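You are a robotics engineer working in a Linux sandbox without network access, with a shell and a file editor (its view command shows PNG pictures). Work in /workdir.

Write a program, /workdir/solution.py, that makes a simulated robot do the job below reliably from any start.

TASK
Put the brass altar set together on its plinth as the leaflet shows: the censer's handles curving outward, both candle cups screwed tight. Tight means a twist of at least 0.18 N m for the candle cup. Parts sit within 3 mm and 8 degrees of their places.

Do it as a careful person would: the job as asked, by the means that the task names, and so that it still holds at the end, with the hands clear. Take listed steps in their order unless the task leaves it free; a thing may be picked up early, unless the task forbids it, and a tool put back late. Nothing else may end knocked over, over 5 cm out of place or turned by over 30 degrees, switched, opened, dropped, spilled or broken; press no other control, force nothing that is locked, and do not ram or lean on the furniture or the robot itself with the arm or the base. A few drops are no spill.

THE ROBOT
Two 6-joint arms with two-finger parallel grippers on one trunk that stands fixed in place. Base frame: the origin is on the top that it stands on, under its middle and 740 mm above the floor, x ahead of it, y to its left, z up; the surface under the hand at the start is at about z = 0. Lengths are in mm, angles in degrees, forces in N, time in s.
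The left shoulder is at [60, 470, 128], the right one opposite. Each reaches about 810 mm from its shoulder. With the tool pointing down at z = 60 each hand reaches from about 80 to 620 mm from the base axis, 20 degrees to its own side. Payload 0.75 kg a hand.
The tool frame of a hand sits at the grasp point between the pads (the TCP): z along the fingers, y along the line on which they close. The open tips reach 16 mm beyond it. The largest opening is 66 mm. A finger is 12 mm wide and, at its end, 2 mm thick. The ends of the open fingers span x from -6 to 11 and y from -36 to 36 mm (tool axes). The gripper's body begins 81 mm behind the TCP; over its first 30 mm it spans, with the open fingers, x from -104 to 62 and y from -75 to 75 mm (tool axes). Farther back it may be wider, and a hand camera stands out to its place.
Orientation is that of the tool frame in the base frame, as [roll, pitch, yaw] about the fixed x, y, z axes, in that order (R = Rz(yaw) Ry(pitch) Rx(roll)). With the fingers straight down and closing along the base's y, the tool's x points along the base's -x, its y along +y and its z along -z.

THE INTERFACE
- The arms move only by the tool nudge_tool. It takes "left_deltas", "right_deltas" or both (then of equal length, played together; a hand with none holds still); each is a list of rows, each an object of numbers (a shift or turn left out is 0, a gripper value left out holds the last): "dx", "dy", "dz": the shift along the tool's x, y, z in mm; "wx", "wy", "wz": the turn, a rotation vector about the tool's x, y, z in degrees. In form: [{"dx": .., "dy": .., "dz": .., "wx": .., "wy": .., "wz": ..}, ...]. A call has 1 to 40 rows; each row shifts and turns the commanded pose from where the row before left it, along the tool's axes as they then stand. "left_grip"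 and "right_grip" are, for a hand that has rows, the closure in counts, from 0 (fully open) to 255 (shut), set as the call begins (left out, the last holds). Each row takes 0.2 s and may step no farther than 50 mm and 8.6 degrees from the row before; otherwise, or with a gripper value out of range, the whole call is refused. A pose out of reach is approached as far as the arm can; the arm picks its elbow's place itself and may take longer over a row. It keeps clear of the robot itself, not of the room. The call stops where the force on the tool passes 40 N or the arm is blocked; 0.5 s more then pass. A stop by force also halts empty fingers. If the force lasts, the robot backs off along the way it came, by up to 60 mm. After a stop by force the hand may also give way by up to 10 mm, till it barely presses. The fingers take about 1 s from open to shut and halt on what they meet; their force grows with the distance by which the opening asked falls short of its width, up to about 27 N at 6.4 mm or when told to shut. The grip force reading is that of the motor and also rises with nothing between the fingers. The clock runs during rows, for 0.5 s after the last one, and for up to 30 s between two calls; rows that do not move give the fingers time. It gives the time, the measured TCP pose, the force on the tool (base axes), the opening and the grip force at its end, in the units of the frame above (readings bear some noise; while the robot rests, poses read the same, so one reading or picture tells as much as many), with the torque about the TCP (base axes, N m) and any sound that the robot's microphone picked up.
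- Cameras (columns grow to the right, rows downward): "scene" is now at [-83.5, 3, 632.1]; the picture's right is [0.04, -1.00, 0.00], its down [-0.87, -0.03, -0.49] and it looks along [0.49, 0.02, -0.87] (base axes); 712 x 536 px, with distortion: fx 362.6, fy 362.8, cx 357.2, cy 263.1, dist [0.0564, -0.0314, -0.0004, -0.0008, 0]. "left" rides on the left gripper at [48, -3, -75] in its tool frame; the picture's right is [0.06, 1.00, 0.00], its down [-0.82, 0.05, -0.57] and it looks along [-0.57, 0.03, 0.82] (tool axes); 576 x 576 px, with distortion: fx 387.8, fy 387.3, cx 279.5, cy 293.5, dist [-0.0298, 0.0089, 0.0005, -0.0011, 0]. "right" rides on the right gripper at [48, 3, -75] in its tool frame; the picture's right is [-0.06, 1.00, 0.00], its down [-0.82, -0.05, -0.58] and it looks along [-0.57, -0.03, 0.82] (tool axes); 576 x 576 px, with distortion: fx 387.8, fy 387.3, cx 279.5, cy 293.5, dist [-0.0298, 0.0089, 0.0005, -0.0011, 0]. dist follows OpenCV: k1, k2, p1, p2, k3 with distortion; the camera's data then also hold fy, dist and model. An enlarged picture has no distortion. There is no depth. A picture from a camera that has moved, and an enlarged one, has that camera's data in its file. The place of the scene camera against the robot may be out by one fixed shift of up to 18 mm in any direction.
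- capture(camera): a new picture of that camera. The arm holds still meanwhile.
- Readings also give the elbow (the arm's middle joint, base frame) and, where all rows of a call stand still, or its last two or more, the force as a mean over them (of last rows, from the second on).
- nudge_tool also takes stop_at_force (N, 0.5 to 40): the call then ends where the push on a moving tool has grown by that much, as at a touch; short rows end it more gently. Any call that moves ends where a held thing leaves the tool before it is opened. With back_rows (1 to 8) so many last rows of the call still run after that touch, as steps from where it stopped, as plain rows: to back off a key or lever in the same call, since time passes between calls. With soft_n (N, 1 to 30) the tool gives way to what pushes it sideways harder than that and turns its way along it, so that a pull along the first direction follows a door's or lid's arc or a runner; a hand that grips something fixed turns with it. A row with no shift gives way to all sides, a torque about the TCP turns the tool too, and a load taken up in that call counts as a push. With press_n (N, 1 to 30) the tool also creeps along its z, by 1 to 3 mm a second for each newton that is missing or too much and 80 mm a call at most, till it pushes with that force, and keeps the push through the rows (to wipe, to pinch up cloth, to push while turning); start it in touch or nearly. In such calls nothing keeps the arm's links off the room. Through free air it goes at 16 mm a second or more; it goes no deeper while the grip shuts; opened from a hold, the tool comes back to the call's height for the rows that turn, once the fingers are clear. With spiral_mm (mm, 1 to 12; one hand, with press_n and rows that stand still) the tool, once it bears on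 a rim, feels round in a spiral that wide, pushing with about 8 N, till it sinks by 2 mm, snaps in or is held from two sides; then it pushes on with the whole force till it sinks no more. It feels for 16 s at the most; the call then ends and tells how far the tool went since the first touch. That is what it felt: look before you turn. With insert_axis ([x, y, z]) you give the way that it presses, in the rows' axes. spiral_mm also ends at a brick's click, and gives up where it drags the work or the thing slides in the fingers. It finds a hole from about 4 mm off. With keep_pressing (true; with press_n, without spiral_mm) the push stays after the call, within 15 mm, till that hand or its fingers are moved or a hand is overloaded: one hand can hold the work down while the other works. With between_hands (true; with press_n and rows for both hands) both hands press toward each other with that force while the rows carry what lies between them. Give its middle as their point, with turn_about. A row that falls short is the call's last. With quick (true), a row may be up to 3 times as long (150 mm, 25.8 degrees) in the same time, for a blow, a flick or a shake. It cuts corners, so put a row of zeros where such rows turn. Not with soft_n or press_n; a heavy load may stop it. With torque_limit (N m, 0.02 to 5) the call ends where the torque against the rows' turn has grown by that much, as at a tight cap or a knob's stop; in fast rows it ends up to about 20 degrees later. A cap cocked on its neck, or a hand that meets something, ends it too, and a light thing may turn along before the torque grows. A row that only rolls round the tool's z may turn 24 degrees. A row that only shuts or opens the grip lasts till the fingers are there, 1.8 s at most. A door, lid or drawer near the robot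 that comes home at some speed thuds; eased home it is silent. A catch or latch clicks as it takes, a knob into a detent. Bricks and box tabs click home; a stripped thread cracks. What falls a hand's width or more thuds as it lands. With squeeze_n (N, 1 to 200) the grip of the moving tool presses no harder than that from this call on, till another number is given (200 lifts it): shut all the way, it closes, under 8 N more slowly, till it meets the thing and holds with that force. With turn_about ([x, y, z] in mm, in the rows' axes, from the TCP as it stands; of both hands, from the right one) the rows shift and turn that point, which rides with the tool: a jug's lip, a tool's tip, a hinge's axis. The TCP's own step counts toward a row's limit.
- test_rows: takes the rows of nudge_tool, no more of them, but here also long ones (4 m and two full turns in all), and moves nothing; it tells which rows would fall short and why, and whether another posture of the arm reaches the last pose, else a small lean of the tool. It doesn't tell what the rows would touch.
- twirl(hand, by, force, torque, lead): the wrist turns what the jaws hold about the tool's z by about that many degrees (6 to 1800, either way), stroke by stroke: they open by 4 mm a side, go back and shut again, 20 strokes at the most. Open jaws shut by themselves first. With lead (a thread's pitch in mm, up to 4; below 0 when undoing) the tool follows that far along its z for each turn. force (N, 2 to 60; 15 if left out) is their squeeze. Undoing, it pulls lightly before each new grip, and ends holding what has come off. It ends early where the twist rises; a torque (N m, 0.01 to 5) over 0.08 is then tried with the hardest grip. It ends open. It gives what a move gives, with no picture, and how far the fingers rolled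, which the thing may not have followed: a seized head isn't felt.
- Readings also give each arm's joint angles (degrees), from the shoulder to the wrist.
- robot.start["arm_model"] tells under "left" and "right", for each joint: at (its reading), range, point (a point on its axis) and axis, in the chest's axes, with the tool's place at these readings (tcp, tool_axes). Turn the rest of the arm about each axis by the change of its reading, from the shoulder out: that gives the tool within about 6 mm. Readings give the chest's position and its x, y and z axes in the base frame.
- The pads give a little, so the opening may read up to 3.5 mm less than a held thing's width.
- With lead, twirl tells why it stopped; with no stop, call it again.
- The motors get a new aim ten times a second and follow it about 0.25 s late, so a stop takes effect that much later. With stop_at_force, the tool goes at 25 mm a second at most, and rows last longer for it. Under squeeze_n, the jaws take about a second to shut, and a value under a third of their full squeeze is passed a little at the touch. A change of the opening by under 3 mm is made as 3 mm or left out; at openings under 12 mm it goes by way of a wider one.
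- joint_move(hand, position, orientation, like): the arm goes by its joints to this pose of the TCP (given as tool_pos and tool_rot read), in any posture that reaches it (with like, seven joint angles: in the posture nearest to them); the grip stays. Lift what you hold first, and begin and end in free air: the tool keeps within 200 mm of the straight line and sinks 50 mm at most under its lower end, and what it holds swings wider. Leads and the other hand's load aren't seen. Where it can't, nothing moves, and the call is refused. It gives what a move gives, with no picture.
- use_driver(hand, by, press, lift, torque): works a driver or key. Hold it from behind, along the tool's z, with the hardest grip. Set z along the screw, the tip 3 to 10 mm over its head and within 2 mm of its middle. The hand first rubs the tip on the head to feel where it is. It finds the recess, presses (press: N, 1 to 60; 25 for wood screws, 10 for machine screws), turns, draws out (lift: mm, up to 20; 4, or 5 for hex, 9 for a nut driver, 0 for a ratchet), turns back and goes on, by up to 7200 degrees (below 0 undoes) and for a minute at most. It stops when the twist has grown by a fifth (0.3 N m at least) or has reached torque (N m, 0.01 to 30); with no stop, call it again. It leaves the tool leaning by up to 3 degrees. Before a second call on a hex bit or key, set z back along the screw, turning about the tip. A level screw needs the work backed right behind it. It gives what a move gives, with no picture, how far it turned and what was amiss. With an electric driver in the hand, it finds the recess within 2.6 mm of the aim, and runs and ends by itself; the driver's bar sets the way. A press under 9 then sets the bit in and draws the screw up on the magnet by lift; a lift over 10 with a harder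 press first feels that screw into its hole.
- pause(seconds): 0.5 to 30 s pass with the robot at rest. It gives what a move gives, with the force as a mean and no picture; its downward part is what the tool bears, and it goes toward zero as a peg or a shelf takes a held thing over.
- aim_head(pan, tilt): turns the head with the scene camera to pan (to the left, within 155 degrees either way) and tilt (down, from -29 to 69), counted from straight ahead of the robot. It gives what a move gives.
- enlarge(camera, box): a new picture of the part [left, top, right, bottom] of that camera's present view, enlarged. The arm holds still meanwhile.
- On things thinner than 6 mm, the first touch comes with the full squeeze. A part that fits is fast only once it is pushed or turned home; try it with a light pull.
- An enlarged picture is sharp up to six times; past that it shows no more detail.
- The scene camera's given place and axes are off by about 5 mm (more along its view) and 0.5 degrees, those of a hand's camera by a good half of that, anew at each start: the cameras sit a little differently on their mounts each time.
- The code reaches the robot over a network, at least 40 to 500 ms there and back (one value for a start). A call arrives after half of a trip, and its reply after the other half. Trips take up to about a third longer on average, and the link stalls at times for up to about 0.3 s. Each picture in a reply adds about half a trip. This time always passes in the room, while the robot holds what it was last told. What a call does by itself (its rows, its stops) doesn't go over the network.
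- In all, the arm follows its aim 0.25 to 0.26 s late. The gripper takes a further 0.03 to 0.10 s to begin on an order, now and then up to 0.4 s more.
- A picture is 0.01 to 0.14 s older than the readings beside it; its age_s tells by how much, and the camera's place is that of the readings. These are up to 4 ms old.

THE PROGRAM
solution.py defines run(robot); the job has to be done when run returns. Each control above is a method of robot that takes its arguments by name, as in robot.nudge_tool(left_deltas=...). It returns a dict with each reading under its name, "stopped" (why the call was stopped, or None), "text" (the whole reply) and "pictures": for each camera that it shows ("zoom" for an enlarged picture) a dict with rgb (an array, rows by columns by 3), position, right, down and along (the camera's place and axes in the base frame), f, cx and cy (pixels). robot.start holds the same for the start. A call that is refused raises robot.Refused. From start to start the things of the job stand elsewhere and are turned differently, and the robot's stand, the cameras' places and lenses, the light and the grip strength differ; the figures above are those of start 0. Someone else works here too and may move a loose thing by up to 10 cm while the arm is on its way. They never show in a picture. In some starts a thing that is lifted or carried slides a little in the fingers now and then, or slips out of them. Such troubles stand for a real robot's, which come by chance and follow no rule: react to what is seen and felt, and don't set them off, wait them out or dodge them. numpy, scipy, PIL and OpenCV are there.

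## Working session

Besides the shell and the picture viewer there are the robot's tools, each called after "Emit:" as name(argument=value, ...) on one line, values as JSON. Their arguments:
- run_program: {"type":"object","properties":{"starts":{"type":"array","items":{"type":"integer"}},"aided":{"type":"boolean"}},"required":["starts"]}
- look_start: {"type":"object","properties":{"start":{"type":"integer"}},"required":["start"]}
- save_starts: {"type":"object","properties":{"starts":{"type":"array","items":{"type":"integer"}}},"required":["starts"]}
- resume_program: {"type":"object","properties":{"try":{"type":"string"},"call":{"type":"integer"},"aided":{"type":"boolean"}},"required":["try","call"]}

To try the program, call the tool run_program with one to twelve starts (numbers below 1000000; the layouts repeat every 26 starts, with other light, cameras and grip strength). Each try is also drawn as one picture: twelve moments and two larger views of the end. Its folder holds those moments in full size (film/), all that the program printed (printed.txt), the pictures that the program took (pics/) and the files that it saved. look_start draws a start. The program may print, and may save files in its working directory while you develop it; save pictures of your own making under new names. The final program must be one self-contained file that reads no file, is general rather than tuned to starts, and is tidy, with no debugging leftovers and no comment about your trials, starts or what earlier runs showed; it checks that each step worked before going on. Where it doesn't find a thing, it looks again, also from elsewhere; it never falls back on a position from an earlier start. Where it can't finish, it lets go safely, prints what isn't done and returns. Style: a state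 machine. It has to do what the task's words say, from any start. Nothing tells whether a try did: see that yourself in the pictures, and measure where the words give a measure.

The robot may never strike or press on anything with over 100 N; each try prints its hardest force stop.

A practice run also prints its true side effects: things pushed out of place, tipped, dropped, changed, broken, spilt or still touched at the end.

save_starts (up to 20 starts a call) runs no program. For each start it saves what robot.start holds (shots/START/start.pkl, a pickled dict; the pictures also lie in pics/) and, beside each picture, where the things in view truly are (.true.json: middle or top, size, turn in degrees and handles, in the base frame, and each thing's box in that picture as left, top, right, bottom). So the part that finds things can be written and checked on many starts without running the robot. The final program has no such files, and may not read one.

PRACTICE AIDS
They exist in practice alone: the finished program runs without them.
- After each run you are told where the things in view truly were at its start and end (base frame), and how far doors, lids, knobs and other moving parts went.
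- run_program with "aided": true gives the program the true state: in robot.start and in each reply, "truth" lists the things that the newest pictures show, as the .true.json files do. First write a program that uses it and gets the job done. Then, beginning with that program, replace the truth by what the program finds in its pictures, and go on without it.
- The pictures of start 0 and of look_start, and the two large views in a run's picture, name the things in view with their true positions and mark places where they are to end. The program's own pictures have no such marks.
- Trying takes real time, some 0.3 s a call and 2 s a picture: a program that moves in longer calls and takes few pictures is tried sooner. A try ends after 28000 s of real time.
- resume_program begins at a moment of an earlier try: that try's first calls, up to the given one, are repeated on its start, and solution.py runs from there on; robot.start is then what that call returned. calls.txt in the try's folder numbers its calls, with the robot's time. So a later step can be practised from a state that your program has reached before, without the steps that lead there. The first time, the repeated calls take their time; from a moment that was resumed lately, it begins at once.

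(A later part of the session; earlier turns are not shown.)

```bash
cd /workdir; cat src/c_vision.py
```

```text
from b_shapes import *


# ---------------------------------------------------------------- frames and how well they are known

class Frame:
    """A pose relative to a parent frame."""

    size = 6

    def __init__(self, T, parent=None):
        self.T, self.parent = T, parent

    def move(self, step):
        self.T = self.T @ from_twist(step)

    def levers(self):
        """The twists of the frame that a unit step in each of its unknowns brings about."""
        return np.eye(6)

    def chain(self):
        return [self] + (self.parent.chain() if self.parent else [])

    @property
    def world(self):
        return self.parent.world @ self.T if self.parent else self.T


class Body(Frame):
    """A frame with a shape."""

    def __init__(self, mesh, T, parent=None):
        super().__init__(T, parent)
        self.mesh = mesh

    @property
    def middle(self):
        return apply(self.world, self.mesh.middle)


class Belief:
    """The joint uncertainty of all frames that pictures can correct."""

    def __init__(self):
        self.slots, self.covariance = {}, np.zeros((0, 0))

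    def reset(self, frame, sigma, axes=None):
        """Starts the frame's uncertainty anew."""
        if frame not in self.slots:
            self.slots[frame] = np.arange(frame.size) + len(self.covariance)
            self.covariance = np.pad(self.covariance, (0, frame.size))
        slot = self.slots[frame]
        self.covariance[slot, :] = self.covariance[:, slot] = 0
        self.loosen(frame, sigma, axes)

    def loosen(self, frame, sigma, axes=None):
        """Adds uncertainty: mm along and degrees about the axes of a pose in the world, or the frame's own."""
        spread = np.diag(np.asarray(sigma, float))
        if axes is not None:
            T = inverse(frame.world) @ axes
            R, swept = T[:3, :3], np.radians(np.cross(T[:3, 3], T[:3, :3].T)).T
            spread = np.block([[R, swept], [np.zeros((3, 3)), R]]) @ spread
        self.covariance[np.ix_(self.slots[frame], self.slots[frame])] += spread @ spread.T

    def fade(self, frame, keep, sigma):
        """Keeps only a share of what is known of a frame that wanders about its parent."""
        frame.T = from_twist(to_twist(frame.T) * keep)
        self.covariance[self.slots[frame], :] *= keep
        self.covariance[:, self.slots[frame]] *= keep
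        self.loosen(frame, np.sqrt(1 - keep ** 2) * np.asarray(sigma))

    def forget(self, frame):
        kept = np.setdiff1d(np.arange(len(self.covariance)), self.slots.pop(frame))
        self.covariance = self.covariance[np.ix_(kept, kept)]
        self.slots = {other: np.searchsorted(kept, slot) for other, slot in self.slots.items()}

    def move(self, step):
        for frame, slot in self.slots.items():
            frame.move(step[slot])

    def save(self):
        return dict(self.slots), self.covariance.copy(), [dict(vars(frame)) for frame in self.slots]

    def restore(self, saved):
        self.slots, self.covariance = dict(saved[0]), saved[1].copy()
        for frame, state in zip(self.slots, saved[2]):
            vars(frame).update(state)

    def levers(self, body, camera, points, slopes):
        """How the unknowns move points of a body, relative to a camera, along the given directions."""
        J = np.zeros((len(points), len(self.covariance)))
        carrying, viewing = body.chain(), camera.chain()
        for frame in set(carrying) ^ set(viewing):
            if frame in self.slots:
                T = frame.world
                turning = np.radians(np.cross(points - T[:3, 3], slopes))
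                J[:, self.slots[frame]] = np.c_[slopes @ T[:3, :3], turning @ T[:3, :3]] @ frame.levers()
                J[:, self.slots[frame]] *= 1 if frame in carrying else -1
        return J

    def doubt(self, body, other):
        """How far a body may be from where it is taken to be, relative to another frame."""
        J = self.levers(body, other, np.tile(body.middle, (3, 1)), np.eye(3))
        return np.sqrt(np.linalg.eigvalsh(J @ self.covariance @ J.T)[-1])


# ---------------------------------------------------------------- pictures

TABLE = np.array([(-130, -680), (730, 680)])


def on_table(points, border=0):
    """Which points lie over the part of the table on which things can be."""
    return np.all((points[..., :2] > TABLE[0] + border) & (points[..., :2] < TABLE[1] - border), axis=-1)


def camera_pose(picture):
    axes = np.array([picture["right"], picture["down"], picture["along"]], float).T
    return pose(orthonormal(axes), picture["position"])


def lens_matrix(picture):
    return np.array([[picture["f"], 0, picture["cx"]], [0, picture.get("fy", picture["f"]), picture["cy"]], [0, 0, 1.0]])


class View:
    """An undistorted picture, the camera that took it and the frame from which it was taken."""

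    def __init__(self, picture, camera):
        K = lens_matrix(picture)
        self.camera = self.frame = camera
        self.focal, self.centre = K.diagonal()[:2], K[:2, 2]
        rgb = np.ascontiguousarray(picture["rgb"], np.uint8)
        self.size = np.array(rgb.shape[1::-1])
        if picture.get("dist") is not None:
            maps = cv2.initUndistortRectifyMap(K, np.asarray(picture["dist"], float), None, K,
                                               rgb.shape[1::-1], cv2.CV_32FC1)
            rgb = cv2.remap(rgb, *maps, cv2.INTER_CUBIC, borderMode=cv2.BORDER_REPLICATE)
        self.rgb = cv2.GaussianBlur(rgb.astype(np.float32), (0, 0), 0.6)

    def pixels(self, points):
        """Pixels of points given in the camera's frame."""
        return points[..., :2] / np.maximum(points[..., 2:], 1.0) * self.focal + self.centre

    def project(self, points):
        return self.pixels(apply(inverse(self.frame.world), points))

    def scale(self, point):
        """Pixels to the millimetre at a point."""
        return self.focal[0] / max(apply(inverse(self.frame.world), point)[2], 1.0)

    def rays(self, pixels):
        flat = (np.asarray(pixels, float) - self.centre) / self.focal
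        return np.concatenate([flat, np.ones(flat.shape[:-1] + (1,))], axis=-1)

    def on_level(self, pixels, z):
        """Where the lines of sight through the pixels reach the height z."""
        T = self.frame.world
        d = self.rays(pixels) @ T[:3, :3].T
        return T[:3, 3] + d * (z - T[2, 3]) / np.minimum(d[..., 2:], -1e-3)

    def holds(self, pixels, border=0):
        return np.all((pixels >= border) & (pixels <= self.size - 1 - border), axis=-1)

    def shows(self, body):
        """Whether a fair part of a body, or a large patch of it, lies in the picture."""
        points = apply(inverse(self.frame.world) @ body.world, body.mesh.sparse)
        share = np.mean(self.holds(self.pixels(points)) & (points[:, 2] > 20))
        return share > min(0.5, (25 / body.mesh.radius) ** 2)

    def sample(self, pixels):
        return cv2.remap(self.rgb, pixels.astype(np.float32), None, cv2.INTER_LINEAR, borderMode=cv2.BORDER_REPLICATE)

    @cached_property
    def tones(self):
        """For each material a map from -1 to 1 of how much a pixel looks like it."""
        logs = np.log(np.maximum(self.rgb, 0) + 12)
        red, yellow = logs[..., 0] - logs[..., 1], logs[..., 1] - logs[..., 2]
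        columns, rows = np.mgrid[4:self.size[0]:8, 4:self.size[1]:8].reshape(2, -1)
        table = on_table(self.on_level(np.c_[columns, rows], 0)) & (red + yellow < -0.2)[rows, columns]
        if table.sum() > 100:
            red = red - np.median(red[rows, columns][table]) - 0.21
            yellow = yellow - np.median(yellow[rows, columns][table]) - 0.17
        brass = (yellow - 0.6 * red - 0.27) / 0.12
        glare = np.minimum((self.rgb[..., :2].min(2) - 225) / 30, np.maximum(self.rgb @ (0, 1, -1) - 30, 10) / 25)
        maps = {"brass": np.maximum(brass, glare.astype(np.float32)),
                "red wood": np.minimum(red - 0.17, red - yellow - 0.12) / 0.1,
                "light wood": np.minimum(np.minimum(red - 0.08, yellow - 0.12), 0.15 - np.abs(yellow - red - 0.03)) / 0.06,
                "grey": (0.22 - np.abs(red + yellow - 0.11)) / 0.1,
                "paper": np.minimum((0.3 - np.abs(red + yellow - 0.11)) / 0.1, logs.mean(2) * 3 - 12.5)}
        return {material: np.clip(tone, -1, 1) for material, tone in maps.items()}

    def cast(self, bodies, pixels):
        """For each pixel the index of the nearest body (-1 for none) and its depth."""
        rays = self.rays(pixels).astype(np.float32)
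        nearness, index = np.full(len(rays), 1e-6, np.float32), np.full(len(rays), -1)
        to_camera = inverse(self.frame.world)
        for k, body in enumerate(bodies):
            vertices = apply(to_camera @ body.world, body.mesh.vertices)
            if vertices[:, 2].max() < 1:
                continue
            outline = self.pixels(vertices)
            near = np.flatnonzero(np.all((pixels >= outline.min(0)) & (pixels <= outline.max(0)), axis=1))
            if not len(near):
                continue
            a, b, c = vertices[body.mesh.faces.T]
            planes = np.array([np.cross(b, c), np.cross(c, a), np.cross(a, b)])
            volume = np.sum(planes[0] * a, axis=1)
            front = volume < -1e-3
            if not front.any():
                continue
            planes = (planes[:, front] / volume[front, None]).astype(np.float32)
            u, v, w = planes @ rays[near].T
            found = ((u + v + w) * (np.minimum(np.minimum(u, v), w) >= 0)).max(0)
            nearer = found > nearness[near]
            nearness[near[nearer]], index[near[nearer]] = found[nearer], k
        return index, 1 / nearness

    def paint(self, canvas, mesh, T, value, zoom=1.0, corner=(0, 0)):
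        """Fills the silhouette of a mesh on a canvas that shows the picture, zoomed, from a corner on."""
        T = inverse(self.frame.world) @ T
        vertices = apply(T, mesh.vertices)
        front = np.sum((mesh.normals @ T[:3, :3].T) * vertices[mesh.faces[:, 0]], axis=1) < 0
        faces = mesh.faces[front & (vertices[mesh.faces, 2].min(1) > 10)]
        pixels = (self.pixels(vertices) + 0.5) * zoom - 0.5 - corner
        for triangle in np.round(np.clip(pixels, -3e4, 3e4) * 8).astype(np.int32)[faces]:
            cv2.fillConvexPoly(canvas, triangle, value, cv2.LINE_8, 3)

    def hiding(self, body, bodies):
        """The bodies that may cover the given one or be taken for it."""
        eye = self.frame.world[:3, 3]
        distance = np.linalg.norm(body.middle - eye)
        return [other for other in bodies if other is not body and (
            other.mesh.material == body.mesh.material
            or other.mesh.material in ("black", "brass") and np.linalg.norm(other.middle - eye) < distance + 20)]


class Camera(Frame):
    """The frame of one of the robot's cameras, and its pictures."""

    def __init__(self, robot, name, T, parent):
        super().__init__(T, parent)
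        self.robot, self.name = robot, name
        lens = robot.start["pictures"][name]
        self.matrix, self.distortion = lens_matrix(lens), np.asarray(lens.get("dist", np.zeros(5)), float)
        self.resolution = np.array(lens["rgb"].shape[1::-1])

    def view(self):
        return View(self.robot.capture(camera=self.name)["pictures"][self.name], self)

    def closeup(self, point, radius):
        """An enlarged view of what lies within a radius of a point."""
        seen = np.maximum(apply(inverse(self.world), point), (-np.inf, -np.inf, 1.0))
        flat = np.clip(seen / seen[2], -1.2, 1.2)
        middle = cv2.projectPoints(flat[None], np.zeros(3), np.zeros(3), self.matrix, self.distortion)[0].ravel()
        half = np.clip(radius * self.matrix[0, 0] * np.linalg.norm(flat) / seen[2], 48, self.resolution.min() / 2 - 1)
        middle = np.clip(middle, half, self.resolution - half)
        box = [int(v) for v in np.r_[middle - half, middle + half]]
        return View(self.robot.enlarge(camera=self.name, box=box)["pictures"]["zoom"], self)


class Evidence:
    """A view's tone of one material, zoomed, and without an opinion where certain bodies are."""

    def __init__(self, view, material, hiding, zoom):
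        self.view, self.zoom = view, zoom
        self.tone = cv2.resize(view.tones[material], None, fx=zoom, fy=zoom, interpolation=cv2.INTER_AREA)
        hidden = np.zeros(self.tone.shape, np.uint8)
        for body in hiding:
            view.paint(hidden, body.mesh, body.world, 1, zoom)
        self.tone[cv2.dilate(hidden, np.ones((3, 3))) > 0] = 0

    def blobs(self, least):
        """The pixels, in the view, of each patch on the table that is larger than so many square millimetres."""
        count, labels = cv2.connectedComponents((self.tone > 0.45).astype(np.uint8))
        blobs = []
        for label in np.flatnonzero(np.bincount(labels.ravel())[1:] > 5) + 1:
            pixels = (np.argwhere(labels == label)[:, ::-1] + 0.5) / self.zoom - 0.5
            point = self.view.on_level(pixels.mean(0), 20)
            if on_table(point) and len(pixels) > least * (self.view.scale(point) * self.zoom) ** 2:
                blobs.append(pixels)
        return sorted(blobs, key=len, reverse=True)

    def match(self, mesh, T, window):
        """Slides a silhouette about by up to so many pixels: its best score, 2 at most, and its offset there."""
        window = int(window * self.zoom) + 1
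        pixels = self.view.project(apply(T, mesh.vertices)) * self.zoom
        low, high = (np.clip(p, -window, np.array(self.tone.shape[::-1]) + window).astype(int)
                     for p in (pixels.min(0), pixels.max(0)))
        corner, size = low - 5, high - low + 11
        inside = np.zeros(size[::-1], np.uint8)
        self.view.paint(inside, mesh, T, 1, self.zoom, corner)
        if not inside.any():
            return 0.0, np.zeros(2)
        ring = cv2.dilate(inside, np.ones((7, 7))) - inside
        template = (inside / inside.sum() - ring / max(ring.sum(), 1)).astype(np.float32)
        patch = cv2.warpAffine(self.tone, np.c_[np.eye(2), window - corner], tuple(map(int, size + 2 * window)))
        _, score, _, best = cv2.minMaxLoc(cv2.matchTemplate(patch, template, cv2.TM_CCORR))
        return score, (np.array(best) - window) / self.zoom


# ---------------------------------------------------------------- fitting shapes to pictures

# The mix of the logarithms of red, green and blue by which a material stands out from the others.
STANDS_OUT = {"brass": (0, 1, -1), "red wood": (1, -1, 0), "light wood": (1, 0, -1), "paper": (1, 0, -0.5),
              "black": (-0.3, -0.25, -0.25)}
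# Rounded, varnished edges mirror the table, which blurs the outline by so many millimetres.
OUTLINE_BLUR = {"red wood": 0.6, "light wood": 0.4}
Marks = namedtuple("Marks", "view body points normals targets weights outline found")


def edge_samples(view, body, bodies, spacing=5.0):
    """Visible points on a body's edges, their normals in the picture, and which of them are outline."""
    mesh = body.mesh
    T = inverse(view.frame.world) @ body.world
    vertices = apply(T, mesh.vertices)
    front = (np.sum((mesh.normals @ T[:3, :3].T) * vertices[mesh.faces[:, 0]], axis=1) < 0)[mesh.sides]
    drawn = (front[:, 0] != front[:, 1]) | (mesh.creased & front.all(1))
    edges = mesh.edges[drawn & (vertices[mesh.edges, 2].min(1) > 15)]
    ends = view.pixels(vertices[edges])
    lengths = np.linalg.norm(ends[:, 1] - ends[:, 0], axis=1)
    total = np.cumsum(lengths)
    places = np.arange(spacing / 2, lengths.sum(), max(spacing, lengths.sum() / 1200))
    k = np.searchsorted(total, places)
    along = 1 - (total[k] - places) / lengths[k]
    a, b = vertices[edges[k].T]
    points = a + (b - a) * (along * a[:, 2] / (along * a[:, 2] + (1 - along) * b[:, 2]))[:, None]
    normals = unit(ends[k, 1] - ends[k, 0])[:, ::-1] * (1, -1)
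    inside = view.holds(view.pixels(points), 5)
    points, normals = points[inside], normals[inside]
    pixels = view.pixels(points)
    index, depth = view.cast(bodies, np.vstack([pixels, pixels + 1.5 * normals, pixels - 1.5 * normals]))
    index, depth = index.reshape(3, -1), depth.reshape(3, -1)
    alike = np.array([other.mesh.material in (mesh.material, "black") for other in bodies] + [False])[index[1:]]
    mine = index[1:] == bodies.index(body)
    covered = (~mine & (depth[1:] < points[:, 2] - 4)).any(0)
    visible = (depth[0] > points[:, 2] - 0.7) & mine.any(0) & ~covered
    normals = np.where((alike[0] & ~alike[1])[:, None], -normals, normals)
    return apply(inverse(T), points[visible]), normals[visible], (alike[0] != alike[1])[visible]


def agreed_offsets(strength, offsets, normals, reach):
    """The offsets along the normals that come from the one shift which lays most edges on steps."""
    line = np.linspace(-reach, reach, 2 * int(min(2 * reach, 12)) + 1)
    shifts = np.stack(np.meshgrid(line, line), axis=-1).reshape(-1, 2)
    columns = np.clip(np.round((normals @ shifts.T - offsets[0]) * 2), 0, len(offsets) - 1).astype(int)
    scores = np.take_along_axis(strength, columns, axis=1).sum(0)
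    return normals @ shifts[np.argmax(scores * (1 - 0.15 * np.sum(shifts ** 2, axis=1) / reach ** 2))]


def find_edges(view, body, samples, reach):
    """Looks along the normals of a body's edges for the matching steps in the picture."""
    points, normals, outline = samples
    if not len(points):
        return None
    material, scale = body.mesh.material, view.scale(apply(body.world, points.mean(0)))
    pixels = view.project(apply(body.world, points))
    steps = np.arange(-np.ceil(reach) - 4, np.ceil(reach) + 4.1, 0.5)
    line = pixels[:, None] + normals[:, None] * steps[:, None]
    tangent = (normals[:, ::-1] * (1, -1))[:, None]
    colours = sum(view.sample(line + tangent * t) for t in (-1.5, 0, 1.5)) / 3
    logs = np.log(colours + 12)
    ratio = logs @ np.array(STANDS_OUT[material], np.float32)
    drop = (ratio[:, :-6] - ratio[:, 6:]) / 0.22
    change = np.linalg.norm(logs[:, :-4] - logs[:, 4:], axis=2)[:, 1:-1] / 0.22
    strength = np.maximum(np.where(outline[:, None], drop, change), 0)
    offsets = steps[3:-3]
    blur = 0.4 ** 2 + (scale * np.where(outline, OUTLINE_BLUR.get(material, 0.15), 0.15)) ** 2
    trust = np.where(outline, 1.0, 0.4) / blur
    apart = offsets - agreed_offsets(np.sqrt(strength) * np.sqrt(trust[:, None]), offsets, normals, reach)[:, None]
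    peak = np.zeros(strength.shape, bool)
    peak[:, 1:-1] = (strength[:, 1:-1] >= strength[:, :-2]) & (strength[:, 1:-1] > strength[:, 2:])
    window = np.where(outline, np.maximum(0.7 * reach, 4 * np.sqrt(blur)), 2.0)[:, None]
    score = np.tanh(strength / 1.5) * np.exp(-0.5 * (apart / window) ** 2) * peak * (np.abs(apart) <= window)
    best, rows = score.argmax(1), np.arange(len(points))
    found = (score[rows, best] > 0) & (strength[rows, best] > 0.55)

    # The edge lies where the colour changes fastest; a parabola gives the fraction of a pixel.
    patch = colours[rows[:, None], np.clip(best[:, None] + 3 + np.arange(-5, 6), 0, len(steps) - 1)]
    slope = np.einsum("nkc,nc->nk", patch[:, 2:] - patch[:, :-2], unit(patch[:, 8] - patch[:, 2]))
    top = slope[:, 2:-2].argmax(1) + 2
    before, middle, after = (slope[rows, top + d] for d in (-1, 0, 1))
    fraction = np.clip(0.5 * (before - after) / np.minimum(before - 2 * middle + after, -1e-6), -1, 1)
    offset = offsets[best] + 0.5 * (top - 4 + fraction)

    # Neighbouring points share their errors, so the outline and the inner edges count as a limited number of them.
    weights = found * np.tanh(strength[rows, best] / 1.5) * (outline | (reach < 10 and material != "black"))
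    weights *= trust / (1 + np.where(outline, weights[outline].sum(), weights[~outline].sum()) / 30)
    return Marks(view, body, points, normals, pixels + normals * offset[:, None], weights, outline, found)


def misses(marks):
    """How far, in pixels, each edge point lies from the step that was found for it."""
    return np.sum((marks.view.project(apply(marks.body.world, marks.points)) - marks.targets) * marks.normals, axis=1)


class Fit:
    """Corrects a belief until the edges of bodies match the views: each sighting is a view and a body."""

    def __init__(self, belief, sightings, bodies, reach=None):
        self.belief = belief
        self.prior = np.linalg.inv(belief.covariance)
        self.moved = np.zeros(len(self.prior))
        reach = reach or self.align(sightings, bodies)
        for reach in [r for r in (30, 20, 12, 7, 4, 3, 2.5) if r <= reach]:
            marks = (find_edges(view, body, edge_samples(view, body, bodies), reach) for view, body in sightings)
            self.marks = [m for m in marks if m]
            for tolerance in (reach, reach * 0.6, reach * 0.45):
                information = self.adjust(tolerance)

        # A correction that is far larger than expected may be a mistake, so later pictures are left free to undo it.
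        self.surprise = np.sqrt(self.moved @ self.prior @ self.moved)
        suspicion = 0.5 - 8 / max(self.surprise, 4) ** 2
        belief.covariance = np.linalg.inv(information) + suspicion * np.outer(self.moved, self.moved)

    def move(self, step):
        self.belief.move(step)
        self.moved += step

    def levers(self, view, body, points, directions):
        """How many pixels the unknowns move points of a body along directions in the picture."""
        camera, points = view.frame.world, apply(body.world, points)
        seen = apply(inverse(camera), points)
        slopes = directions * view.focal / np.maximum(seen[:, 2:], 20)
        slopes = np.c_[slopes, -np.sum(slopes * seen[:, :2], axis=1) / np.maximum(seen[:, 2], 20)]
        return self.belief.levers(body, view.frame, points, slopes @ camera[:3, :3].T)

    def align(self, sightings, bodies):
        """Slides uncertain bodies onto their colours, and tells how far their edges may still be out."""
        covariance = self.belief.covariance.copy()

        def spread(view, body, point):
            J = self.levers(view, body, np.array([point, point]), np.eye(2))
            return J, J @ covariance @ J.T

        for view, body in sightings:
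            J, S = spread(view, body, body.mesh.middle)
            window = 3.5 * np.sqrt(np.linalg.eigvalsh(S)[-1])
            if window > 10 and body.mesh.material in view.tones:
                size = body.mesh.radius * view.scale(body.middle)
                evidence = Evidence(view, body.mesh.material, view.hiding(body, bodies), min(1.0, 60 / size))
                score, offset = evidence.match(body.mesh, body.world, min(window, 200))
                if score > 0.4:
                    gain = covariance @ J.T @ np.linalg.inv(S + np.eye(2) * (1.5 + 0.02 * size) ** 2)
                    self.move(gain @ offset)
                    covariance -= gain @ J @ covariance
        variances = [np.trace(spread(view, body, corner)[1]) for view, body in sightings
                     for corner in (body.mesh.low, body.mesh.high)]
        return max(7, 3 * np.sqrt(max(variances, default=0)))

    def adjust(self, tolerance):
        """One robust least-squares step."""
        information, pull = self.prior.copy(), self.prior @ self.moved
        for marks in self.marks:
            J = self.levers(marks.view, marks.body, marks.points, marks.normals)
            used = np.flatnonzero(J.any(0))
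            J, miss = J[:, used], misses(marks)
            weights = marks.weights / (1 + (miss / tolerance) ** 2) ** 2
            information[np.ix_(used, used)] += J.T @ (J * weights[:, None])
            pull[used] += J.T @ (miss * weights)
        self.move(-np.linalg.solve(information, pull))
        return information

    def agreement(self, body=None, view=None, outline=True):
        """The share of outline points, or of inner ones, that the pictures bear out, and how many there are."""
        hits = count = 0
        for marks in self.marks:
            if body in (None, marks.body) and view in (None, marks.view):
                blur = OUTLINE_BLUR.get(marks.body.mesh.material, 0.15) * marks.view.scale(marks.body.middle)
                chosen = marks.outline == outline
                hits += np.sum(chosen & marks.found & (np.abs(misses(marks)) < 1 + 2 * blur))
                count += np.sum(chosen)
        return hits / max(count, 1), count
```

```bash
cd /workdir; cat src/d_arm.py
```

```text
from c_vision import *


# ---------------------------------------------------------------- the arms

class Trouble(Exception):
    """A step did not go as planned."""


UPPER_ARM = np.array([59.55, 0.0, 300.0])
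FOREARM, WRIST_TO_TOOL = 300.0, 199.8
JOINT_EASE = np.array([(-145, -72, 63, -105, 38, -135), (145, 42, 143, 105, 100, 135)], float)
JOINT_LIMITS = np.array([(-165, -92, 28, -165, 18, -165), (165, 64, 168, 165, 120, 165)], float)
JOINT_STOPS = JOINT_LIMITS + [[-9], [5.5]]
MOST_TRIM = np.array([0.3, 0.7, 1.0, 0.5, 0.6, 0.5])
TOUCH = 9.0
ARM_BASE = Mesh("black", lathe([(104, -128), (104, -118), (70, -54), (55, 30)], 16), spacing=8)
UPPER_LINK = Mesh("black", stack([(z, -35, x, -52, 52) for z, x in ((-30, 35), (240, 35), (270, 90), (335, 90))]),
                  spacing=15)
FORE_LINK = Mesh("black", loft([(70, 100, -30), (70, 90, 130), (60, 80, 330)]), spacing=15)

# How far things may be from where they are read: the joints, the shoulder's place and tilt, two lengths, the tool.
LINKAGE_SIGMA = [2.5] * 6 + [2.5] * 3 + [0.6] * 2 + [2.5] * 2 + [1.2] * 3
SLACK_SIGMA = [0.4] * 3 + [0.12] * 3
MOUNT_SIGMA = [2.5, 2.5, 5.0] + [0.3] * 3


def link_poses(joints, lengths=(0.0, 0.0)):
    """The upper arm, the forearm and the tool, seen from the shoulder."""
    a, s, e, r, p, t = np.moveaxis(joints, -1, 0)
    upper = spin("z", a) @ spin("y", s)
    fore = upper @ shift(UPPER_ARM[0], 0, UPPER_ARM[2] + lengths[0]) @ spin("y", e)
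    wrist = fore @ shift(z=FOREARM + lengths[1]) @ spin("z", r) @ spin("y", p) @ spin("z", t)
    return upper, fore, wrist @ shift(z=WRIST_TO_TOOL)


def joints_for(T):
    """The joint angles for tool poses seen from the shoulder; the arm is stretched where they are out of reach."""
    wrist = T[..., :3, 3] - WRIST_TO_TOOL * T[..., :3, 2]
    upper, offset = np.linalg.norm(UPPER_ARM), np.arctan2(UPPER_ARM[0], UPPER_ARM[2])
    bend = np.arccos(np.clip((np.sum(wrist ** 2, axis=-1) - upper ** 2 - FOREARM ** 2) / (2 * upper * FOREARM), -1, 1))
    lean = np.arctan2(np.hypot(wrist[..., 0], wrist[..., 1]), wrist[..., 2])
    lean = lean - np.arctan2(FOREARM * np.sin(bend), upper + FOREARM * np.cos(bend))
    a, s, e = heading(wrist), np.degrees(lean - offset), np.degrees(bend + offset)
    M = inverse(spin("z", a) @ spin("y", s + e)) @ T
    p = np.degrees(np.arccos(np.clip(M[..., 2, 2], -1, 1)))
    return np.stack([a, s, e, heading(M[..., :2, 2]), p, 180 - heading(M[..., 2, :2]) % 360], axis=-1)


def strain(joints):
    """A cost that grows towards the joints' limits and is infinite beyond them."""
    costs = ((joints - np.clip(joints, *JOINT_EASE)) / (20, 20, 25, 60, 20, 30)) ** 2
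    within = np.all(joints == np.clip(joints, *JOINT_LIMITS), axis=-1)
    return np.where(within, np.sum(costs * np.maximum(costs, 1), axis=-1), np.inf)


class Linkage(Frame):
    """Where the tool is, given the joints' readings and the small errors of the arm."""

    size = len(LINKAGE_SIGMA)

    def __init__(self, shoulder):
        super().__init__(shoulder)
        self.shoulder, self.joints, self.errors = shoulder, np.zeros(6), np.zeros(self.size)

    def poses(self, joints, errors=None):
        errors = self.errors if errors is None else errors
        base = self.shoulder @ from_twist(np.r_[errors[6:11], 0])
        upper, fore, tool = link_poses(joints + errors[:6], errors[11:13])
        return base @ upper, base @ fore, base @ tool @ pose(p=errors[13:])

    def solve(self, T):
        """The readings at which the tool truly has the given poses."""
        base = self.shoulder @ from_twist(np.r_[self.errors[6:11], 0])
        wanted = joints_for(inverse(base) @ T @ pose(p=-self.errors[13:]))
        longer = link_poses(wanted, self.errors[11:13])[2]
        return 2 * wanted - joints_for(longer) - self.errors[:6]

    def turn(self, joints):
        self.joints, self.T, self.known_levers = joints, self.poses(joints)[2], None

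    def move(self, step):
        levers = self.known_levers
        self.errors = self.errors + step
        self.turn(self.joints)
        self.known_levers = levers

    def levers(self):
        if self.known_levers is None:
            moved = np.array([self.poses(self.joints, self.errors + step)[2] for step in np.eye(self.size) * 0.01])
            self.known_levers = to_twist(inverse(self.T) @ moved).T / 0.01
        return self.known_levers


class Arm:
    """One arm: its frames and bodies, and how it is moved despite the play of its joints."""

    def __init__(self, robot, side, belief):
        self.robot, self.side, self.belief = robot, side, belief
        self.shoulder = pose(p=np.add(robot.start["chest position"], robot.start["arm_model"][side]["point"][1]).round())
        self.linkage = Linkage(self.shoulder)
        self.tool = Frame(np.eye(4), self.linkage)
        self.links = [Body(ARM_BASE, self.shoulder), Body(UPPER_LINK, np.eye(4)), Body(FORE_LINK, np.eye(4))]
        self.fingers = [Body(mesh, np.eye(4), self.tool) for mesh in FINGER_ENDS + FINGER_ROOTS]
        self.bodies = self.links + self.fingers + [Body(HAND, np.eye(4), self.tool)]
        mount = inverse(self.read_pose(robot.start)) @ camera_pose(robot.start["pictures"][side])
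        self.camera = Camera(robot, side, mount, self.tool)
        for frame, sigma in ((self.linkage, LINKAGE_SIGMA), (self.tool, SLACK_SIGMA), (self.camera, MOUNT_SIGMA)):
            belief.reset(frame, sigma)
        self.take(robot.start)
        self.aim, self.aim_known = self.joints, False
        self.trim = np.zeros((2, 6))
        self.load, self.shut = None, False

    @property
    def joints(self):
        return self.linkage.joints

    @property
    def pose(self):
        return self.tool.world

    @property
    def pinching(self):
        return self.shut and self.opening > 2

    @property
    def twist(self):
        """The torque that resists a clockwise turn about the vertical, from its share in the wrist's last joint."""
        return np.dot(self.reply[self.side + "_torque"], self.pose[:3, 2]) / self.pose[2, 2]

    def read_pose(self, reply):
        turn = Rotation.from_euler("xyz", reply[self.side + "_tool_rot"], degrees=True)
        return pose(turn.as_matrix(), reply[self.side + "_tool_pos"])

    def place_fingers(self, opening):
        for finger, sign in zip(self.fingers, (1, -1, 1, -1)):
            finger.T = shift(y=sign * opening / 2)

    def take(self, reply):
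        self.reply, self.opening = reply, reply[self.side + "_opening"]
        self.place_fingers(self.opening)
        joints = joints_for(inverse(self.shoulder) @ self.read_pose(reply))
        self.belief.fade(self.tool, np.exp(-np.linalg.norm(joints - self.joints) / 60), SLACK_SIGMA)
        self.linkage.turn(joints)
        self.links[1].T, self.links[2].T, _ = self.linkage.poses(joints)

    def solve(self, T):
        return self.linkage.solve(T @ inverse(self.tool.T))

    def call(self, control, **arguments):
        """Runs one of the robot's controls; a stop or a refusal is trouble."""
        try:
            self.take(getattr(self.robot, control)(**arguments))
        except self.robot.Refused as refusal:
            raise Trouble(f"{control} was refused: {refusal}")
        if self.reply["stopped"] or "out of reach" in self.reply["text"]:
            self.aim_known = False
        if self.reply["stopped"]:
            raise Trouble(f"the {self.side} arm was stopped: {self.reply['stopped']}")

    def play_band(self, joints):
        """How far the aim leads each joint while it turns backwards, and while it turns forwards."""
        reach = (spin("y", joints[1])[0, :3] @ UPPER_ARM + FOREARM * np.sin(np.radians(joints[1] + joints[2]))) / 400
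        return self.trim + [(-0.12, -0.1 - 2.1 * reach, -0.6, -0.17, -0.27, -0.17),
                            (0.14, 0.55 - 0.85 * reach, 0.3, 0.17, 0.2, 0.15)]

    def anchor(self):
        """Gives the arm an absolute aim where it stands, since rows only add to the last aim and so do their errors."""
        aim = self.aim
        if not self.aim_known:
            self.aim, aim = self.joints, self.joints + self.play_band(self.joints).mean(0)
        T = self.shoulder @ link_poses(aim)[2]
        with suppress(Trouble):
            self.call("joint_move", hand=self.side, position=T[:3, 3].tolist(), like=self.reply[self.side + "_joint angles"],
                      orientation=Rotation.from_matrix(T[:3, :3]).as_euler("xyz", degrees=True).tolist())
            self.aim, self.aim_known = aim, True

    def follow(self, path, still=1):
        """Takes the joints through the given readings, one to a row, and tells which way each went last."""
        if not self.aim_known:
            self.anchor()
        aims, last, lead, ways = [self.aim], self.joints, self.aim - self.joints, np.zeros(6, int)
        for joints in path:
            moving = np.abs(joints - last) > 0.04
            ways, last = np.where(moving, np.sign(joints - last), ways), np.where(moving, joints, last)
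            backwards, forwards = self.play_band(joints)
            aim = joints + np.select([ways > 0, ways < 0], [forwards, backwards], lead)
            distance, angle = gap(*link_poses(np.array([aims[-1], aim]))[2])
            aims += list(np.linspace(aims[-1], aim, 2 + int(max(distance / 42, angle / 7.5)))[1:])
        poses = link_poses(np.array(aims + aims[-1:] * still))[2]
        rows = [dict(zip(("dx", "dy", "dz", "wx", "wy", "wz"), row))
                for row in to_twist(inverse(poses[:-1]) @ poses[1:]).tolist()]
        for first in range(0, len(rows), 40):
            self.call("nudge_tool", **{self.side + "_deltas": rows[first:first + 40]})
            self.aim = aims[min(first + 40, len(aims) - 1)]
        if gap(*link_poses(np.array([self.joints, last]))[2])[0] > 25:
            self.aim_known = False
            raise Trouble(f"the {self.side} arm has not followed its way")
        return ways

    def line(self, start, goal, pace):
        """Readings that take the tool straight from one pose to another, so many millimetres apart."""
        distance, angle = gap(start, goal)
        steps = 1 + int(max(distance, 4 * angle) / pace)
        return self.solve(np.array([blend(start, goal, f) for f in np.arange(1, steps + 1) / steps]))

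    @staticmethod
    def sweep(corners, pace, ease=True):
        """Readings that lead through corners, the tool at most so many millimetres apart.

        With ease they go gently at both ends and where the arm is stretched, as friction then reads like a push."""
        dense = np.vstack([np.linspace(a, b, 12, endpoint=False) for a, b in zip(corners, corners[1:])] + [corners[-1]])
        poses = link_poses(dense)[2]
        distance, angle = gap(poses[:-1], poses[1:])
        steps = np.maximum.reduce([distance, 4.5 * angle, 4.5 * np.abs(np.diff(dense, axis=0)).max(1)])
        along = np.r_[0, np.cumsum(steps * np.interp(dense[1:, 2], (40, 65), (3 if ease else 1, 1)))]
        ramp = np.cumsum(np.minimum(pace, (4 if ease else pace) * 1.7 ** np.arange(200.0).clip(0, 20)))
        half = np.r_[ramp[ramp < along[-1] / 2 - 2], along[-1] / 2]
        places = np.r_[half, along[-1] - half[-2::-1], along[-1]]
        return np.array([np.interp(places, along, column) for column in dense.T]).T

    def can_glide(self, start, goal):
        path = self.line(start, goal, 5)
        return np.all((path > JOINT_STOPS[0]) & (path < JOINT_STOPS[1]))

    def backed(self, T, distance):
        """The tool pose drawn back along the fingers, by the distance or as far as the joints allow."""
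        poses = (T @ shift(z=-back) for back in np.arange(distance, 0, -8))
        return next((goal for goal in poses if self.can_glide(T, goal)), T)

    def glide(self, goal, pace=4.0, free=True):
        """Moves the tool straight to a pose; in free air, what it misses by improves the play bands."""
        if not self.can_glide(blend(self.pose, goal, 0.8), goal):
            raise Trouble(f"the {self.side} arm cannot go straight there")
        path = self.line(self.pose, goal, pace)
        ways = self.follow(path)
        if free and self.aim_known:
            self.trim += np.clip(path[-1] - self.joints, -1, 1) * np.where(ways == [[-1], [1]], 0.4, 0.15 * np.abs(ways))
            self.trim = np.clip(self.trim, -MOST_TRIM, MOST_TRIM)

    def creep(self, goal):
        """Glides along the fingers to a pose, at last in small steps; tells whether it got there without touching down."""
        self.glide(goal @ shift(z=-8), 5)
        unloaded = self.reply[self.side + "_force"][2]
        for back in (6, 4, 2, 0):
            self.glide(goal @ shift(z=-back), free=False)
            if self.reply[self.side + "_force"][2] > max(unloaded, 3) + TOUCH:
                self.glide(shift(z=1) @ self.pose, free=False)
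                return False
        return True

    def settle(self, goal, point=PINCH, tolerance=0.5, tries=6):
        """Glides until a point of the tool is close enough to where the goal has it, and tells how close."""
        for attempt in range(tries + 1):
            miss = apply(goal, point) - apply(self.pose, point)
            miss = np.linalg.norm(miss * (1, 1, 0.3))
            if attempt == tries or miss < tolerance * (1 + 0.15 * attempt) and gap(goal, self.pose)[1] < 1:
                return miss
            self.glide(goal)

    def grip(self, opening):
        counts, self.shut = int(np.clip(255 * (1 - opening / FULL_OPENING), 0, 255)), opening == 0
        self.call("nudge_tool", **{self.side + "_deltas": [{"dx": 0.0}], self.side + "_grip": counts})
```

```bash
cd /workdir; cat src/e_world.py
```

```text
from d_arm import *


# ---------------------------------------------------------------- what is where

CAMERA_POLE = Body(Mesh("black", skin([lathe([(r, z)], 12)[0] + (x, 0, 0) for r, x, z in (
    (60, 0, 0), (60, 0, 20), (38, -9, 21), (38, -200, 450))]), spacing=15), np.eye(4))
PLINTH_TOP = 26.0
ON_THE_TABLE = (0.0, 0.0, 0.15, 0.25, 0.25, 0.0)
FALLEN = (0.0, 0.0, 1.5, 7.0, 7.0, 0.0)
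PERCHED = (0.0, 0.0, 8.0, 10.0, 10.0, 0.0)
SHOVED_SIGMA = (35.0, 35.0, 0.0, 0.0, 0.0, 6.0)
MISFIT_SIGMA = (1.5, 1.5, 0.0, 0.0, 0.0, 1.0)
UNWATCHED_SIGMA = np.array([2.0, 2.0, 0.0, 0.0, 0.0, 3.0])
NUDGED_SIGMA = (0.4, 0.4, 0.0, 0.0, 0.0, 0.1)
SEATED_SIGMA = (0.4, 0.4, 2.0, 1.5, 1.5, 2.0)
RELEASED_SIGMA = np.array([1.0, 1.0, 2.0, 1.5, 1.5, 2.0])
RATTLE_SIGMA = (0.25, 0.25, 0.1, 0.2, 0.2, 0.4)
PICTURE_SIGMA = (0.1, 0.1, 0.1, 0.04, 0.04, 0.04)
Guess = namedtuple("Guess", "score kind pose")


class Thing(Body):
    """A thing that pictures have shown; quality tells how well it matched them."""

    def __init__(self, kind, T):
        super().__init__(kind.mesh, T)
        self.kind, self.quality = kind, 0.0


def overlap(a, b):
    """Whether two bodies come close as seen from above."""
    if np.linalg.norm((a.middle - b.middle)[:2]) > a.mesh.radius + b.mesh.radius:
        return False
    first, second = (apply(body.world, body.mesh.cloud)[:, :2] for body in (a, b))
    return KDTree(second).query(first[::5])[0].min() < 3


def nearest_copy(kind, wanted, present):
    """The pose that looks like the wanted one and takes the least turn from the present one."""
    if kind.round:
        return pose(swing(present[:3, 2], wanted[:3, 2]) @ present[:3, :3], wanted[:3, 3])
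    copies = wanted @ kind.copies
    return copies[np.argmin(gap(copies, present)[1])]


class World:
    """The arms, the things on the table, and the looking that keeps track of them."""

    def __init__(self, robot):
        self.robot, self.belief = robot, Belief()
        self.arms = [Arm(robot, side, self.belief) for side in ("left", "right")]
        stand = Frame(np.eye(4))
        self.head = Frame(np.eye(4), stand)
        self.eye = Camera(robot, "scene", np.eye(4), self.head)
        self.belief.reset(stand, (8, 8, 8, 0.05, 0.05, 0.05))
        self.belief.reset(self.eye, (4, 4, 6, 0.5, 0.5, 0.5))
        self.things, self.seated = [], {}

    @property
    def bodies(self):
        return self.things + [body for arm in self.arms for body in arm.bodies] + [CAMERA_POLE]

    @property
    def plinth(self):
        return next(iter(self.all_of(PLINTH)), None)

    def all_of(self, kind):
        return [thing for thing in self.things if thing.kind is kind]

    def loose(self, kind=None):
        return [thing for thing in self.things if thing.parent is None and thing.kind in ([kind] if kind else PARTS)]

    def perched(self, thing):
        """Whether a part may be lying on something else."""
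        others = [other for other in self.things if other is not thing and other.kind is not LEAFLET]
        return thing.kind in PARTS and any(overlap(thing, other) for other in others)

    def add(self, kind, T):
        thing = Thing(kind, T)
        steady = any(angle_between(T[2, :3], rest[2, :3]) < 5 for rest in kind.steady)
        sigma = PERCHED if self.perched(thing) else ON_THE_TABLE if steady else FALLEN
        self.things.append(thing)
        self.belief.reset(thing, np.add(sigma, (15, 15, 0, 0, 0, 6)), pose(p=thing.middle))
        return thing

    def forget(self, thing):
        """Drops a thing, and all that it bears, from what is known."""
        for other in [other for other in self.things if thing in other.chain()]:
            self.things.remove(other)
            self.belief.forget(other)
        self.seated = {name: part for name, part in self.seated.items() if part in self.things}

    def attach(self, thing, parent, T, sigma, axes=None):
        """Puts a thing at a pose in the world, from where it moves with the parent."""
        thing.parent, thing.T = parent, inverse(parent.world) @ T if parent else T
        self.belief.reset(thing, sigma, axes)

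    def bearer(self, name):
        return self.seated[PLACES[name].bearer] if PLACES[name].bearer else self.plinth

    def seat(self, name):
        return self.bearer(name).world @ PLACES[name].seat

    def open_places(self, kind):
        """The empty places for a kind of part whose bearers are there."""
        return [name for name, place in PLACES.items() if place.kind is kind and name not in self.seated
                and self.plinth and place.bearer in (None, *self.seated)]

    def offset(self, name, part):
        """The shift and the turn of a part from a seat."""
        return to_twist(inverse(nearest_copy(part.kind, self.seat(name), part.world)) @ part.world)

    def sits(self, name, part):
        """Whether a part is down in a seat, with no corner of its underside left on the rim."""
        T, mesh = from_twist(self.offset(name, part)), part.mesh
        highest = apply(T, mesh.vertices[mesh.vertices[:, 2] < 0.1])[:, 2].max()
        aside = np.hypot(*(apply(T, mesh.middle) - mesh.middle)[:2])
        return -3 - THREAD * (part.kind is CUP) < highest < 3 and aside < 5 and gap(T, np.eye(4))[1] < 10

    def engaged(self, part):
        """How far a part has to rise to be free of the seat that it may be in."""
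        offsets = {name: self.offset(name, part) for name in self.open_places(part.kind)}
        return max([0] + [PLACES[name].depth - offset[2] for name, offset in offsets.items() if np.hypot(*offset[:2]) < 12])

    def take_in(self, name, part):
        """From now on the part is taken to be in the seat, which holds it sideways."""
        T = nearest_copy(part.kind, self.seat(name), part.world) @ shift(z=self.offset(name, part)[2])
        self.attach(part, self.bearer(name), T, SEATED_SIGMA)
        self.seated[name] = part

    # ------------------------------------------------------------ pictures

    def overview(self):
        picture = self.robot.capture(camera="scene")["pictures"]["scene"]
        self.head.T = camera_pose(picture)
        return View(picture, self.eye)

    def look(self, views, watched, reach=None):
        """Corrects the belief from the views; tells which bodies they bear out, and what share of their inner edges."""
        for view in views:
            view.frame = Frame(np.eye(4), view.frame)
            self.belief.reset(view.frame, PICTURE_SIGMA)
        saved, seen = self.belief.save(), {}
        sightings = [(view, body) for body in watched for view in views if view.shows(body)]
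        while sightings:
            fit = Fit(self.belief, sightings, self.bodies, reach)
            outlines = {body: fit.agreement(body) for _, body in sightings}
            shares = {body: share for body, (share, count) in outlines.items() if count >= 10}
            worst = min(shares, key=shares.get, default=None)
            if worst is None or shares[worst] > 0.5:
                inner = {body: fit.agreement(body, outline=False) for body in outlines}
                seen = {body: share if count > 30 else 1.0 for body, (share, count) in inner.items()
                        if body in shares or share > 0.5 and count > 30}
                break
            self.belief.restore(saved)
            sightings = [(view, body) for view, body in sightings if body is not worst]
        for view in views:
            self.belief.forget(view.frame)
        return seen

    def look_closely(self, views, part):
        """Looks at a loose part, and tells what share of its inner edges the views bear out.

        A dish has much the same outline either way up, so both ways are tried, with a leaning to the upright one."""
        self.belief.loosen(part, UNWATCHED_SIGMA * (2 if part.kind is DISH else 1), pose(p=part.middle))
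        if part.kind is DISH:
            saved, merits, rests = self.belief.save(), [], [part.T, part.T @ DISH.fallen[0]]
            for rest in rests:
                part.T = rest
                merits.append(self.look(views, [part]).get(part, 0) + 0.18 * rest[2, 2])
                self.belief.restore(saved)
            part.T = rests[np.argmax(merits)]
        return self.look(views, [part]).get(part, 0)

    def look_at_set(self, views, parts):
        """Looks at the plinth, what is on it and some parts, which are sought more widely if they are not seen."""
        for thing in [self.plinth, *self.seated.values()]:
            self.belief.loosen(thing, RATTLE_SIGMA if thing.parent else NUDGED_SIGMA)
        watched = dict.fromkeys([*parts, self.plinth, *self.seated.values()])
        seen = self.look(views, watched)
        missed = [part for part in parts if part not in seen]
        for part in missed:
            self.belief.loosen(part, RELEASED_SIGMA * 2.5)
        return self.look(views, watched) if missed else seen

    def locate_camera(self, arm):
        """Finds how a hand's camera sits on its mount from where it sees the dark fingers at two openings."""
        shifts = np.mgrid[-12:13:1.5, -12:13:1.5, -15:16:1.5].reshape(3, -1).T
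        views, scores = {}, np.zeros(len(shifts))
        for opening in (20.4, FULL_OPENING):
            arm.grip(opening)
            view = views[opening] = arm.camera.view()
            for finger in arm.fingers[:2]:
                points, normals, outline = edge_samples(view, finger, arm.fingers)
                pixels = view.pixels(apply(inverse(arm.camera.world) @ finger.world, points[outline]) - shifts[:, None])
                inside, outside = (view.sample(pixels + side * normals[outline]).max(2) + 12 for side in (-5, 5))
                scores += np.tanh(np.log(outside / inside) / 0.3).sum(1)
        arm.camera.move(np.r_[shifts[scores.argmax()], 0, 0, 0])
        for opening, view in views.items():
            arm.place_fingers(opening)
            self.look([view], arm.fingers[:2], 7)

    # ------------------------------------------------------------ finding things

    def survey(self, view):
        """Identifies what is new in a view."""
        if not self.all_of(LEAFLET):
            self.find_leaflet(view)
        for kind in (PLINTH, BLOCK):
            for blob in [] if self.all_of(kind) else self.evidence(view, kind.mesh.material).blobs(600)[:2]:
                if self.identify(view, blob, [kind]):
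                    break
        tried = []
        for _ in range(30):
            blobs = [blob for blob in self.evidence(view, "brass").blobs(150)
                     if not any(np.abs(blob.mean(0) - pixel).max() < 2 for pixel in tried)]
            if not blobs or all(len(self.all_of(kind)) >= kind.count for kind in PARTS):
                break
            tried.append(blobs[0].mean(0))
            part = self.identify(view, blobs[0], PARTS)
            for name in self.open_places(part.kind) if part else []:
                if self.sits(name, part):
                    self.take_in(name, part)

    def drop_vanished(self, view):
        """Forgets the things that a view no longer shows where they were, and tells which."""
        things = self.loose() + self.all_of(BLOCK) + list(self.seated.values())
        vanished = [thing for thing in things if self.support(view, thing) < (0.25 if thing.parent else 0.4)]
        for thing in vanished:
            self.forget(thing)
        return vanished

    def follow_plinth(self, view):
        """Makes sure of the plinth's place, in case it has been moved."""
        for sigma in (NUDGED_SIGMA, SHOVED_SIGMA):
            self.belief.loosen(self.plinth, sigma)
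            if self.plinth in self.look([view], [self.plinth, *self.seated.values()]):
                return
        self.forget(self.plinth)

    def evidence(self, view, material, zoom=1.0):
        """What the view shows of a material, apart from the known bodies."""
        hiding = [body for body in self.bodies if body.mesh.material in (material, "black", "brass", "paper")]
        evidence = Evidence(view, material, hiding, min(1.0, zoom))
        if material != "brass":
            evidence.tone[Evidence(view, "brass", [], evidence.zoom).tone > 0.45] = 0
        return evidence

    def support(self, view, thing):
        """How much of a thing's colour the view shows where the thing should be visible."""
        points = apply(thing.world, thing.mesh.sparse)
        pixels = view.project(points)
        pixels = pixels[view.holds(pixels)]
        index = view.cast(self.bodies, pixels)[0]
        columns, rows = np.round(pixels[index == self.bodies.index(thing)]).astype(int).T
        tones = cv2.dilate(view.tones[thing.mesh.material], np.ones((3, 3)))[rows, columns]
        tones = tones[(tones > 0) | (view.tones["grey"][rows, columns] < 0)]
        return tones.mean() if len(tones) > 0.3 * len(points) else 1.0

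    def find_leaflet(self, view):
        """The leaflet stands facing the robot. It is as pale as the wall, so it is found by the edges of its lower part."""
        half, front = LEAFLET.mesh.high[:2]
        lower = np.linspace((-half, front - 3, 5), (half, front - 3, 5), 15)
        side = np.linspace((half, front - 3, 5), (half, front - 28, 44), 6)
        edges = np.vstack([lower, side, side * (-1, 1, 1)])
        inward = np.repeat([(0, -6, 9), (-9, 0, 0), (9, 0, 0)], (15, 6, 6), axis=0)
        x, y, yaw = np.mgrid[440:780:8, -200:340:8, 82:99:4].reshape(3, -1)
        poses, tone = shift(x, y) @ spin("z", yaw), self.evidence(view, "paper").tone
        pixels = (view.project(points @ poses[:, :3, :3].transpose(0, 2, 1) + poses[:, None, :3, 3])
                  for points in (edges + inward, edges - inward))
        inside, outside = (cv2.remap(tone, places.astype(np.float32), None, cv2.INTER_LINEAR) for places in pixels)
        scores = np.mean(inside - outside, axis=1)
        if scores.max() > 0.5:
            view = copy.copy(view)
            view.frame = Frame(view.frame.world)
            Fit(self.belief, [(view, self.add(LEAFLET, poses[scores.argmax()]))], self.bodies, 7)

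    def identify(self, view, blob, kinds):
        """Finds the kind and pose that best explain a patch of colour, and adds that thing."""
        points = view.on_level(blob, 20)
        extent = np.linalg.norm(points - points.mean(0), axis=1).max()
        close = view.camera.closeup(points.mean(0), extent + 50)
        missing = [kind for kind in kinds if kind in PARTS and len(self.all_of(kind)) < kind.count]
        guesses = self.guesses(close, view, blob, {kind: kind.steady for kind in kinds})
        guesses += self.guesses(close, view, blob, {kind: kind.fallen for kind in missing}, 0.03)
        if all(guess.score < 0.75 for guess in guesses):
            guesses += self.guesses(close, view, blob, {kind: kind.tumbled for kind in missing}, 0.08)
        best = max(guesses, key=lambda guess: guess.score, default=None)
        if best is None or best.score < 0.55:
            return None
        thing, _ = self.add_fitted(close, best)
        thing.quality = best.score
        if len(self.all_of(best.kind)) > best.kind.count:
            self.forget(min(self.loose(best.kind), key=lambda part: part.quality))
        return thing if thing in self.things else None

    def guesses(self, close, view, blob, rests, handicap=0.0):
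        """The likeliest few ways in which things can lie to give that silhouette, given some rests for each kind."""
        points = view.on_level(blob, 20)
        scale = close.scale(points.mean(0))
        extent = np.linalg.norm(points - points.mean(0), axis=1).max()
        over_plinth = self.plinth and np.all(np.abs(
            apply(inverse(self.plinth.world), view.on_level(blob.mean(0), PLINTH_TOP + 10))) < PLINTH.mesh.high + 15)
        found = []
        for kind in rests:
            evidence = self.evidence(close, kind.mesh.material, min(1.0, 45 / extent) / scale)
            for T in map(self.seat, self.open_places(kind)):
                found.append(Guess(evidence.match(kind.mesh, T, 3 * scale)[0], kind, T))
            for rest, floor in itertools.product(rests[kind], (0, PLINTH_TOP) if over_plinth else (0,)):
                rest = shift(z=floor) @ rest
                height = apply(rest, kind.mesh.middle)[2]
                x, y, _ = view.on_level(blob.mean(0), height)
                pixel, tried = close.project((x, y, height)), []
                for yaw in range(0, 360 // len(kind.copies) if abs(rest[2, 2]) > 0.99 else 360, 15 if kind.round else 10):
                    T = shift(x, y) @ spin("z", yaw) @ rest
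                    score, offset = evidence.match(kind.mesh, T, (18 + 0.7 * abs(extent - kind.mesh.radius)) * scale)
                    tried.append(Guess(score, kind, pose(p=close.on_level(pixel + offset, height) - (x, y, height)) @ T))
                scores = np.array([guess.score for guess in tried])
                peaks = (scores >= np.roll(scores, 1)) & (scores >= np.roll(scores, -1))
                found += itertools.compress(tried, peaks)
        found.sort(key=lambda guess: -guess.score)
        return [guess._replace(score=self.rate(close, guess) - handicap) for guess in found[:4]
                if guess.score > max(0.5, found[0].score - 0.35)]

    def add_fitted(self, view, guess):
        """Adds a guess, fits it roughly and then finely, and slides it along the line of sight until the table bears it."""
        thing = self.add(guess.kind, guess.pose)
        for reach in (max(7, (3 + 0.06 * thing.mesh.radius) * view.scale(thing.middle)), 7):
            fit = Fit(self.belief, [(view, thing)], self.bodies, reach)
            self.belief.loosen(thing, MISFIT_SIGMA, pose(p=thing.middle))
        lowest, sight = apply(thing.world, thing.mesh.vertices)[:, 2].min(), thing.middle - view.frame.world[:3, 3]
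        if thing.kind in PARTS and (lowest < 0 or not self.perched(thing)):
            thing.T = pose(p=-sight * lowest / sight[2]) @ thing.T
        return thing, fit

    def rate(self, view, guess):
        """How well a guess fits a view, from 0 to 1; the belief stays as it was."""
        saved = self.belief.save()
        evidence = self.evidence(view, guess.kind.mesh.material, 1.5 / view.scale(guess.pose[:3, 3]))
        thing, fit = self.add_fitted(view, guess)
        colour = evidence.match(thing.mesh, thing.world, 0)[0]
        score = 0.3 * fit.agreement()[0] + 0.2 * fit.agreement(outline=False)[0] + 0.25 * colour
        self.things.remove(thing)
        self.belief.restore(saved)
        return score
```

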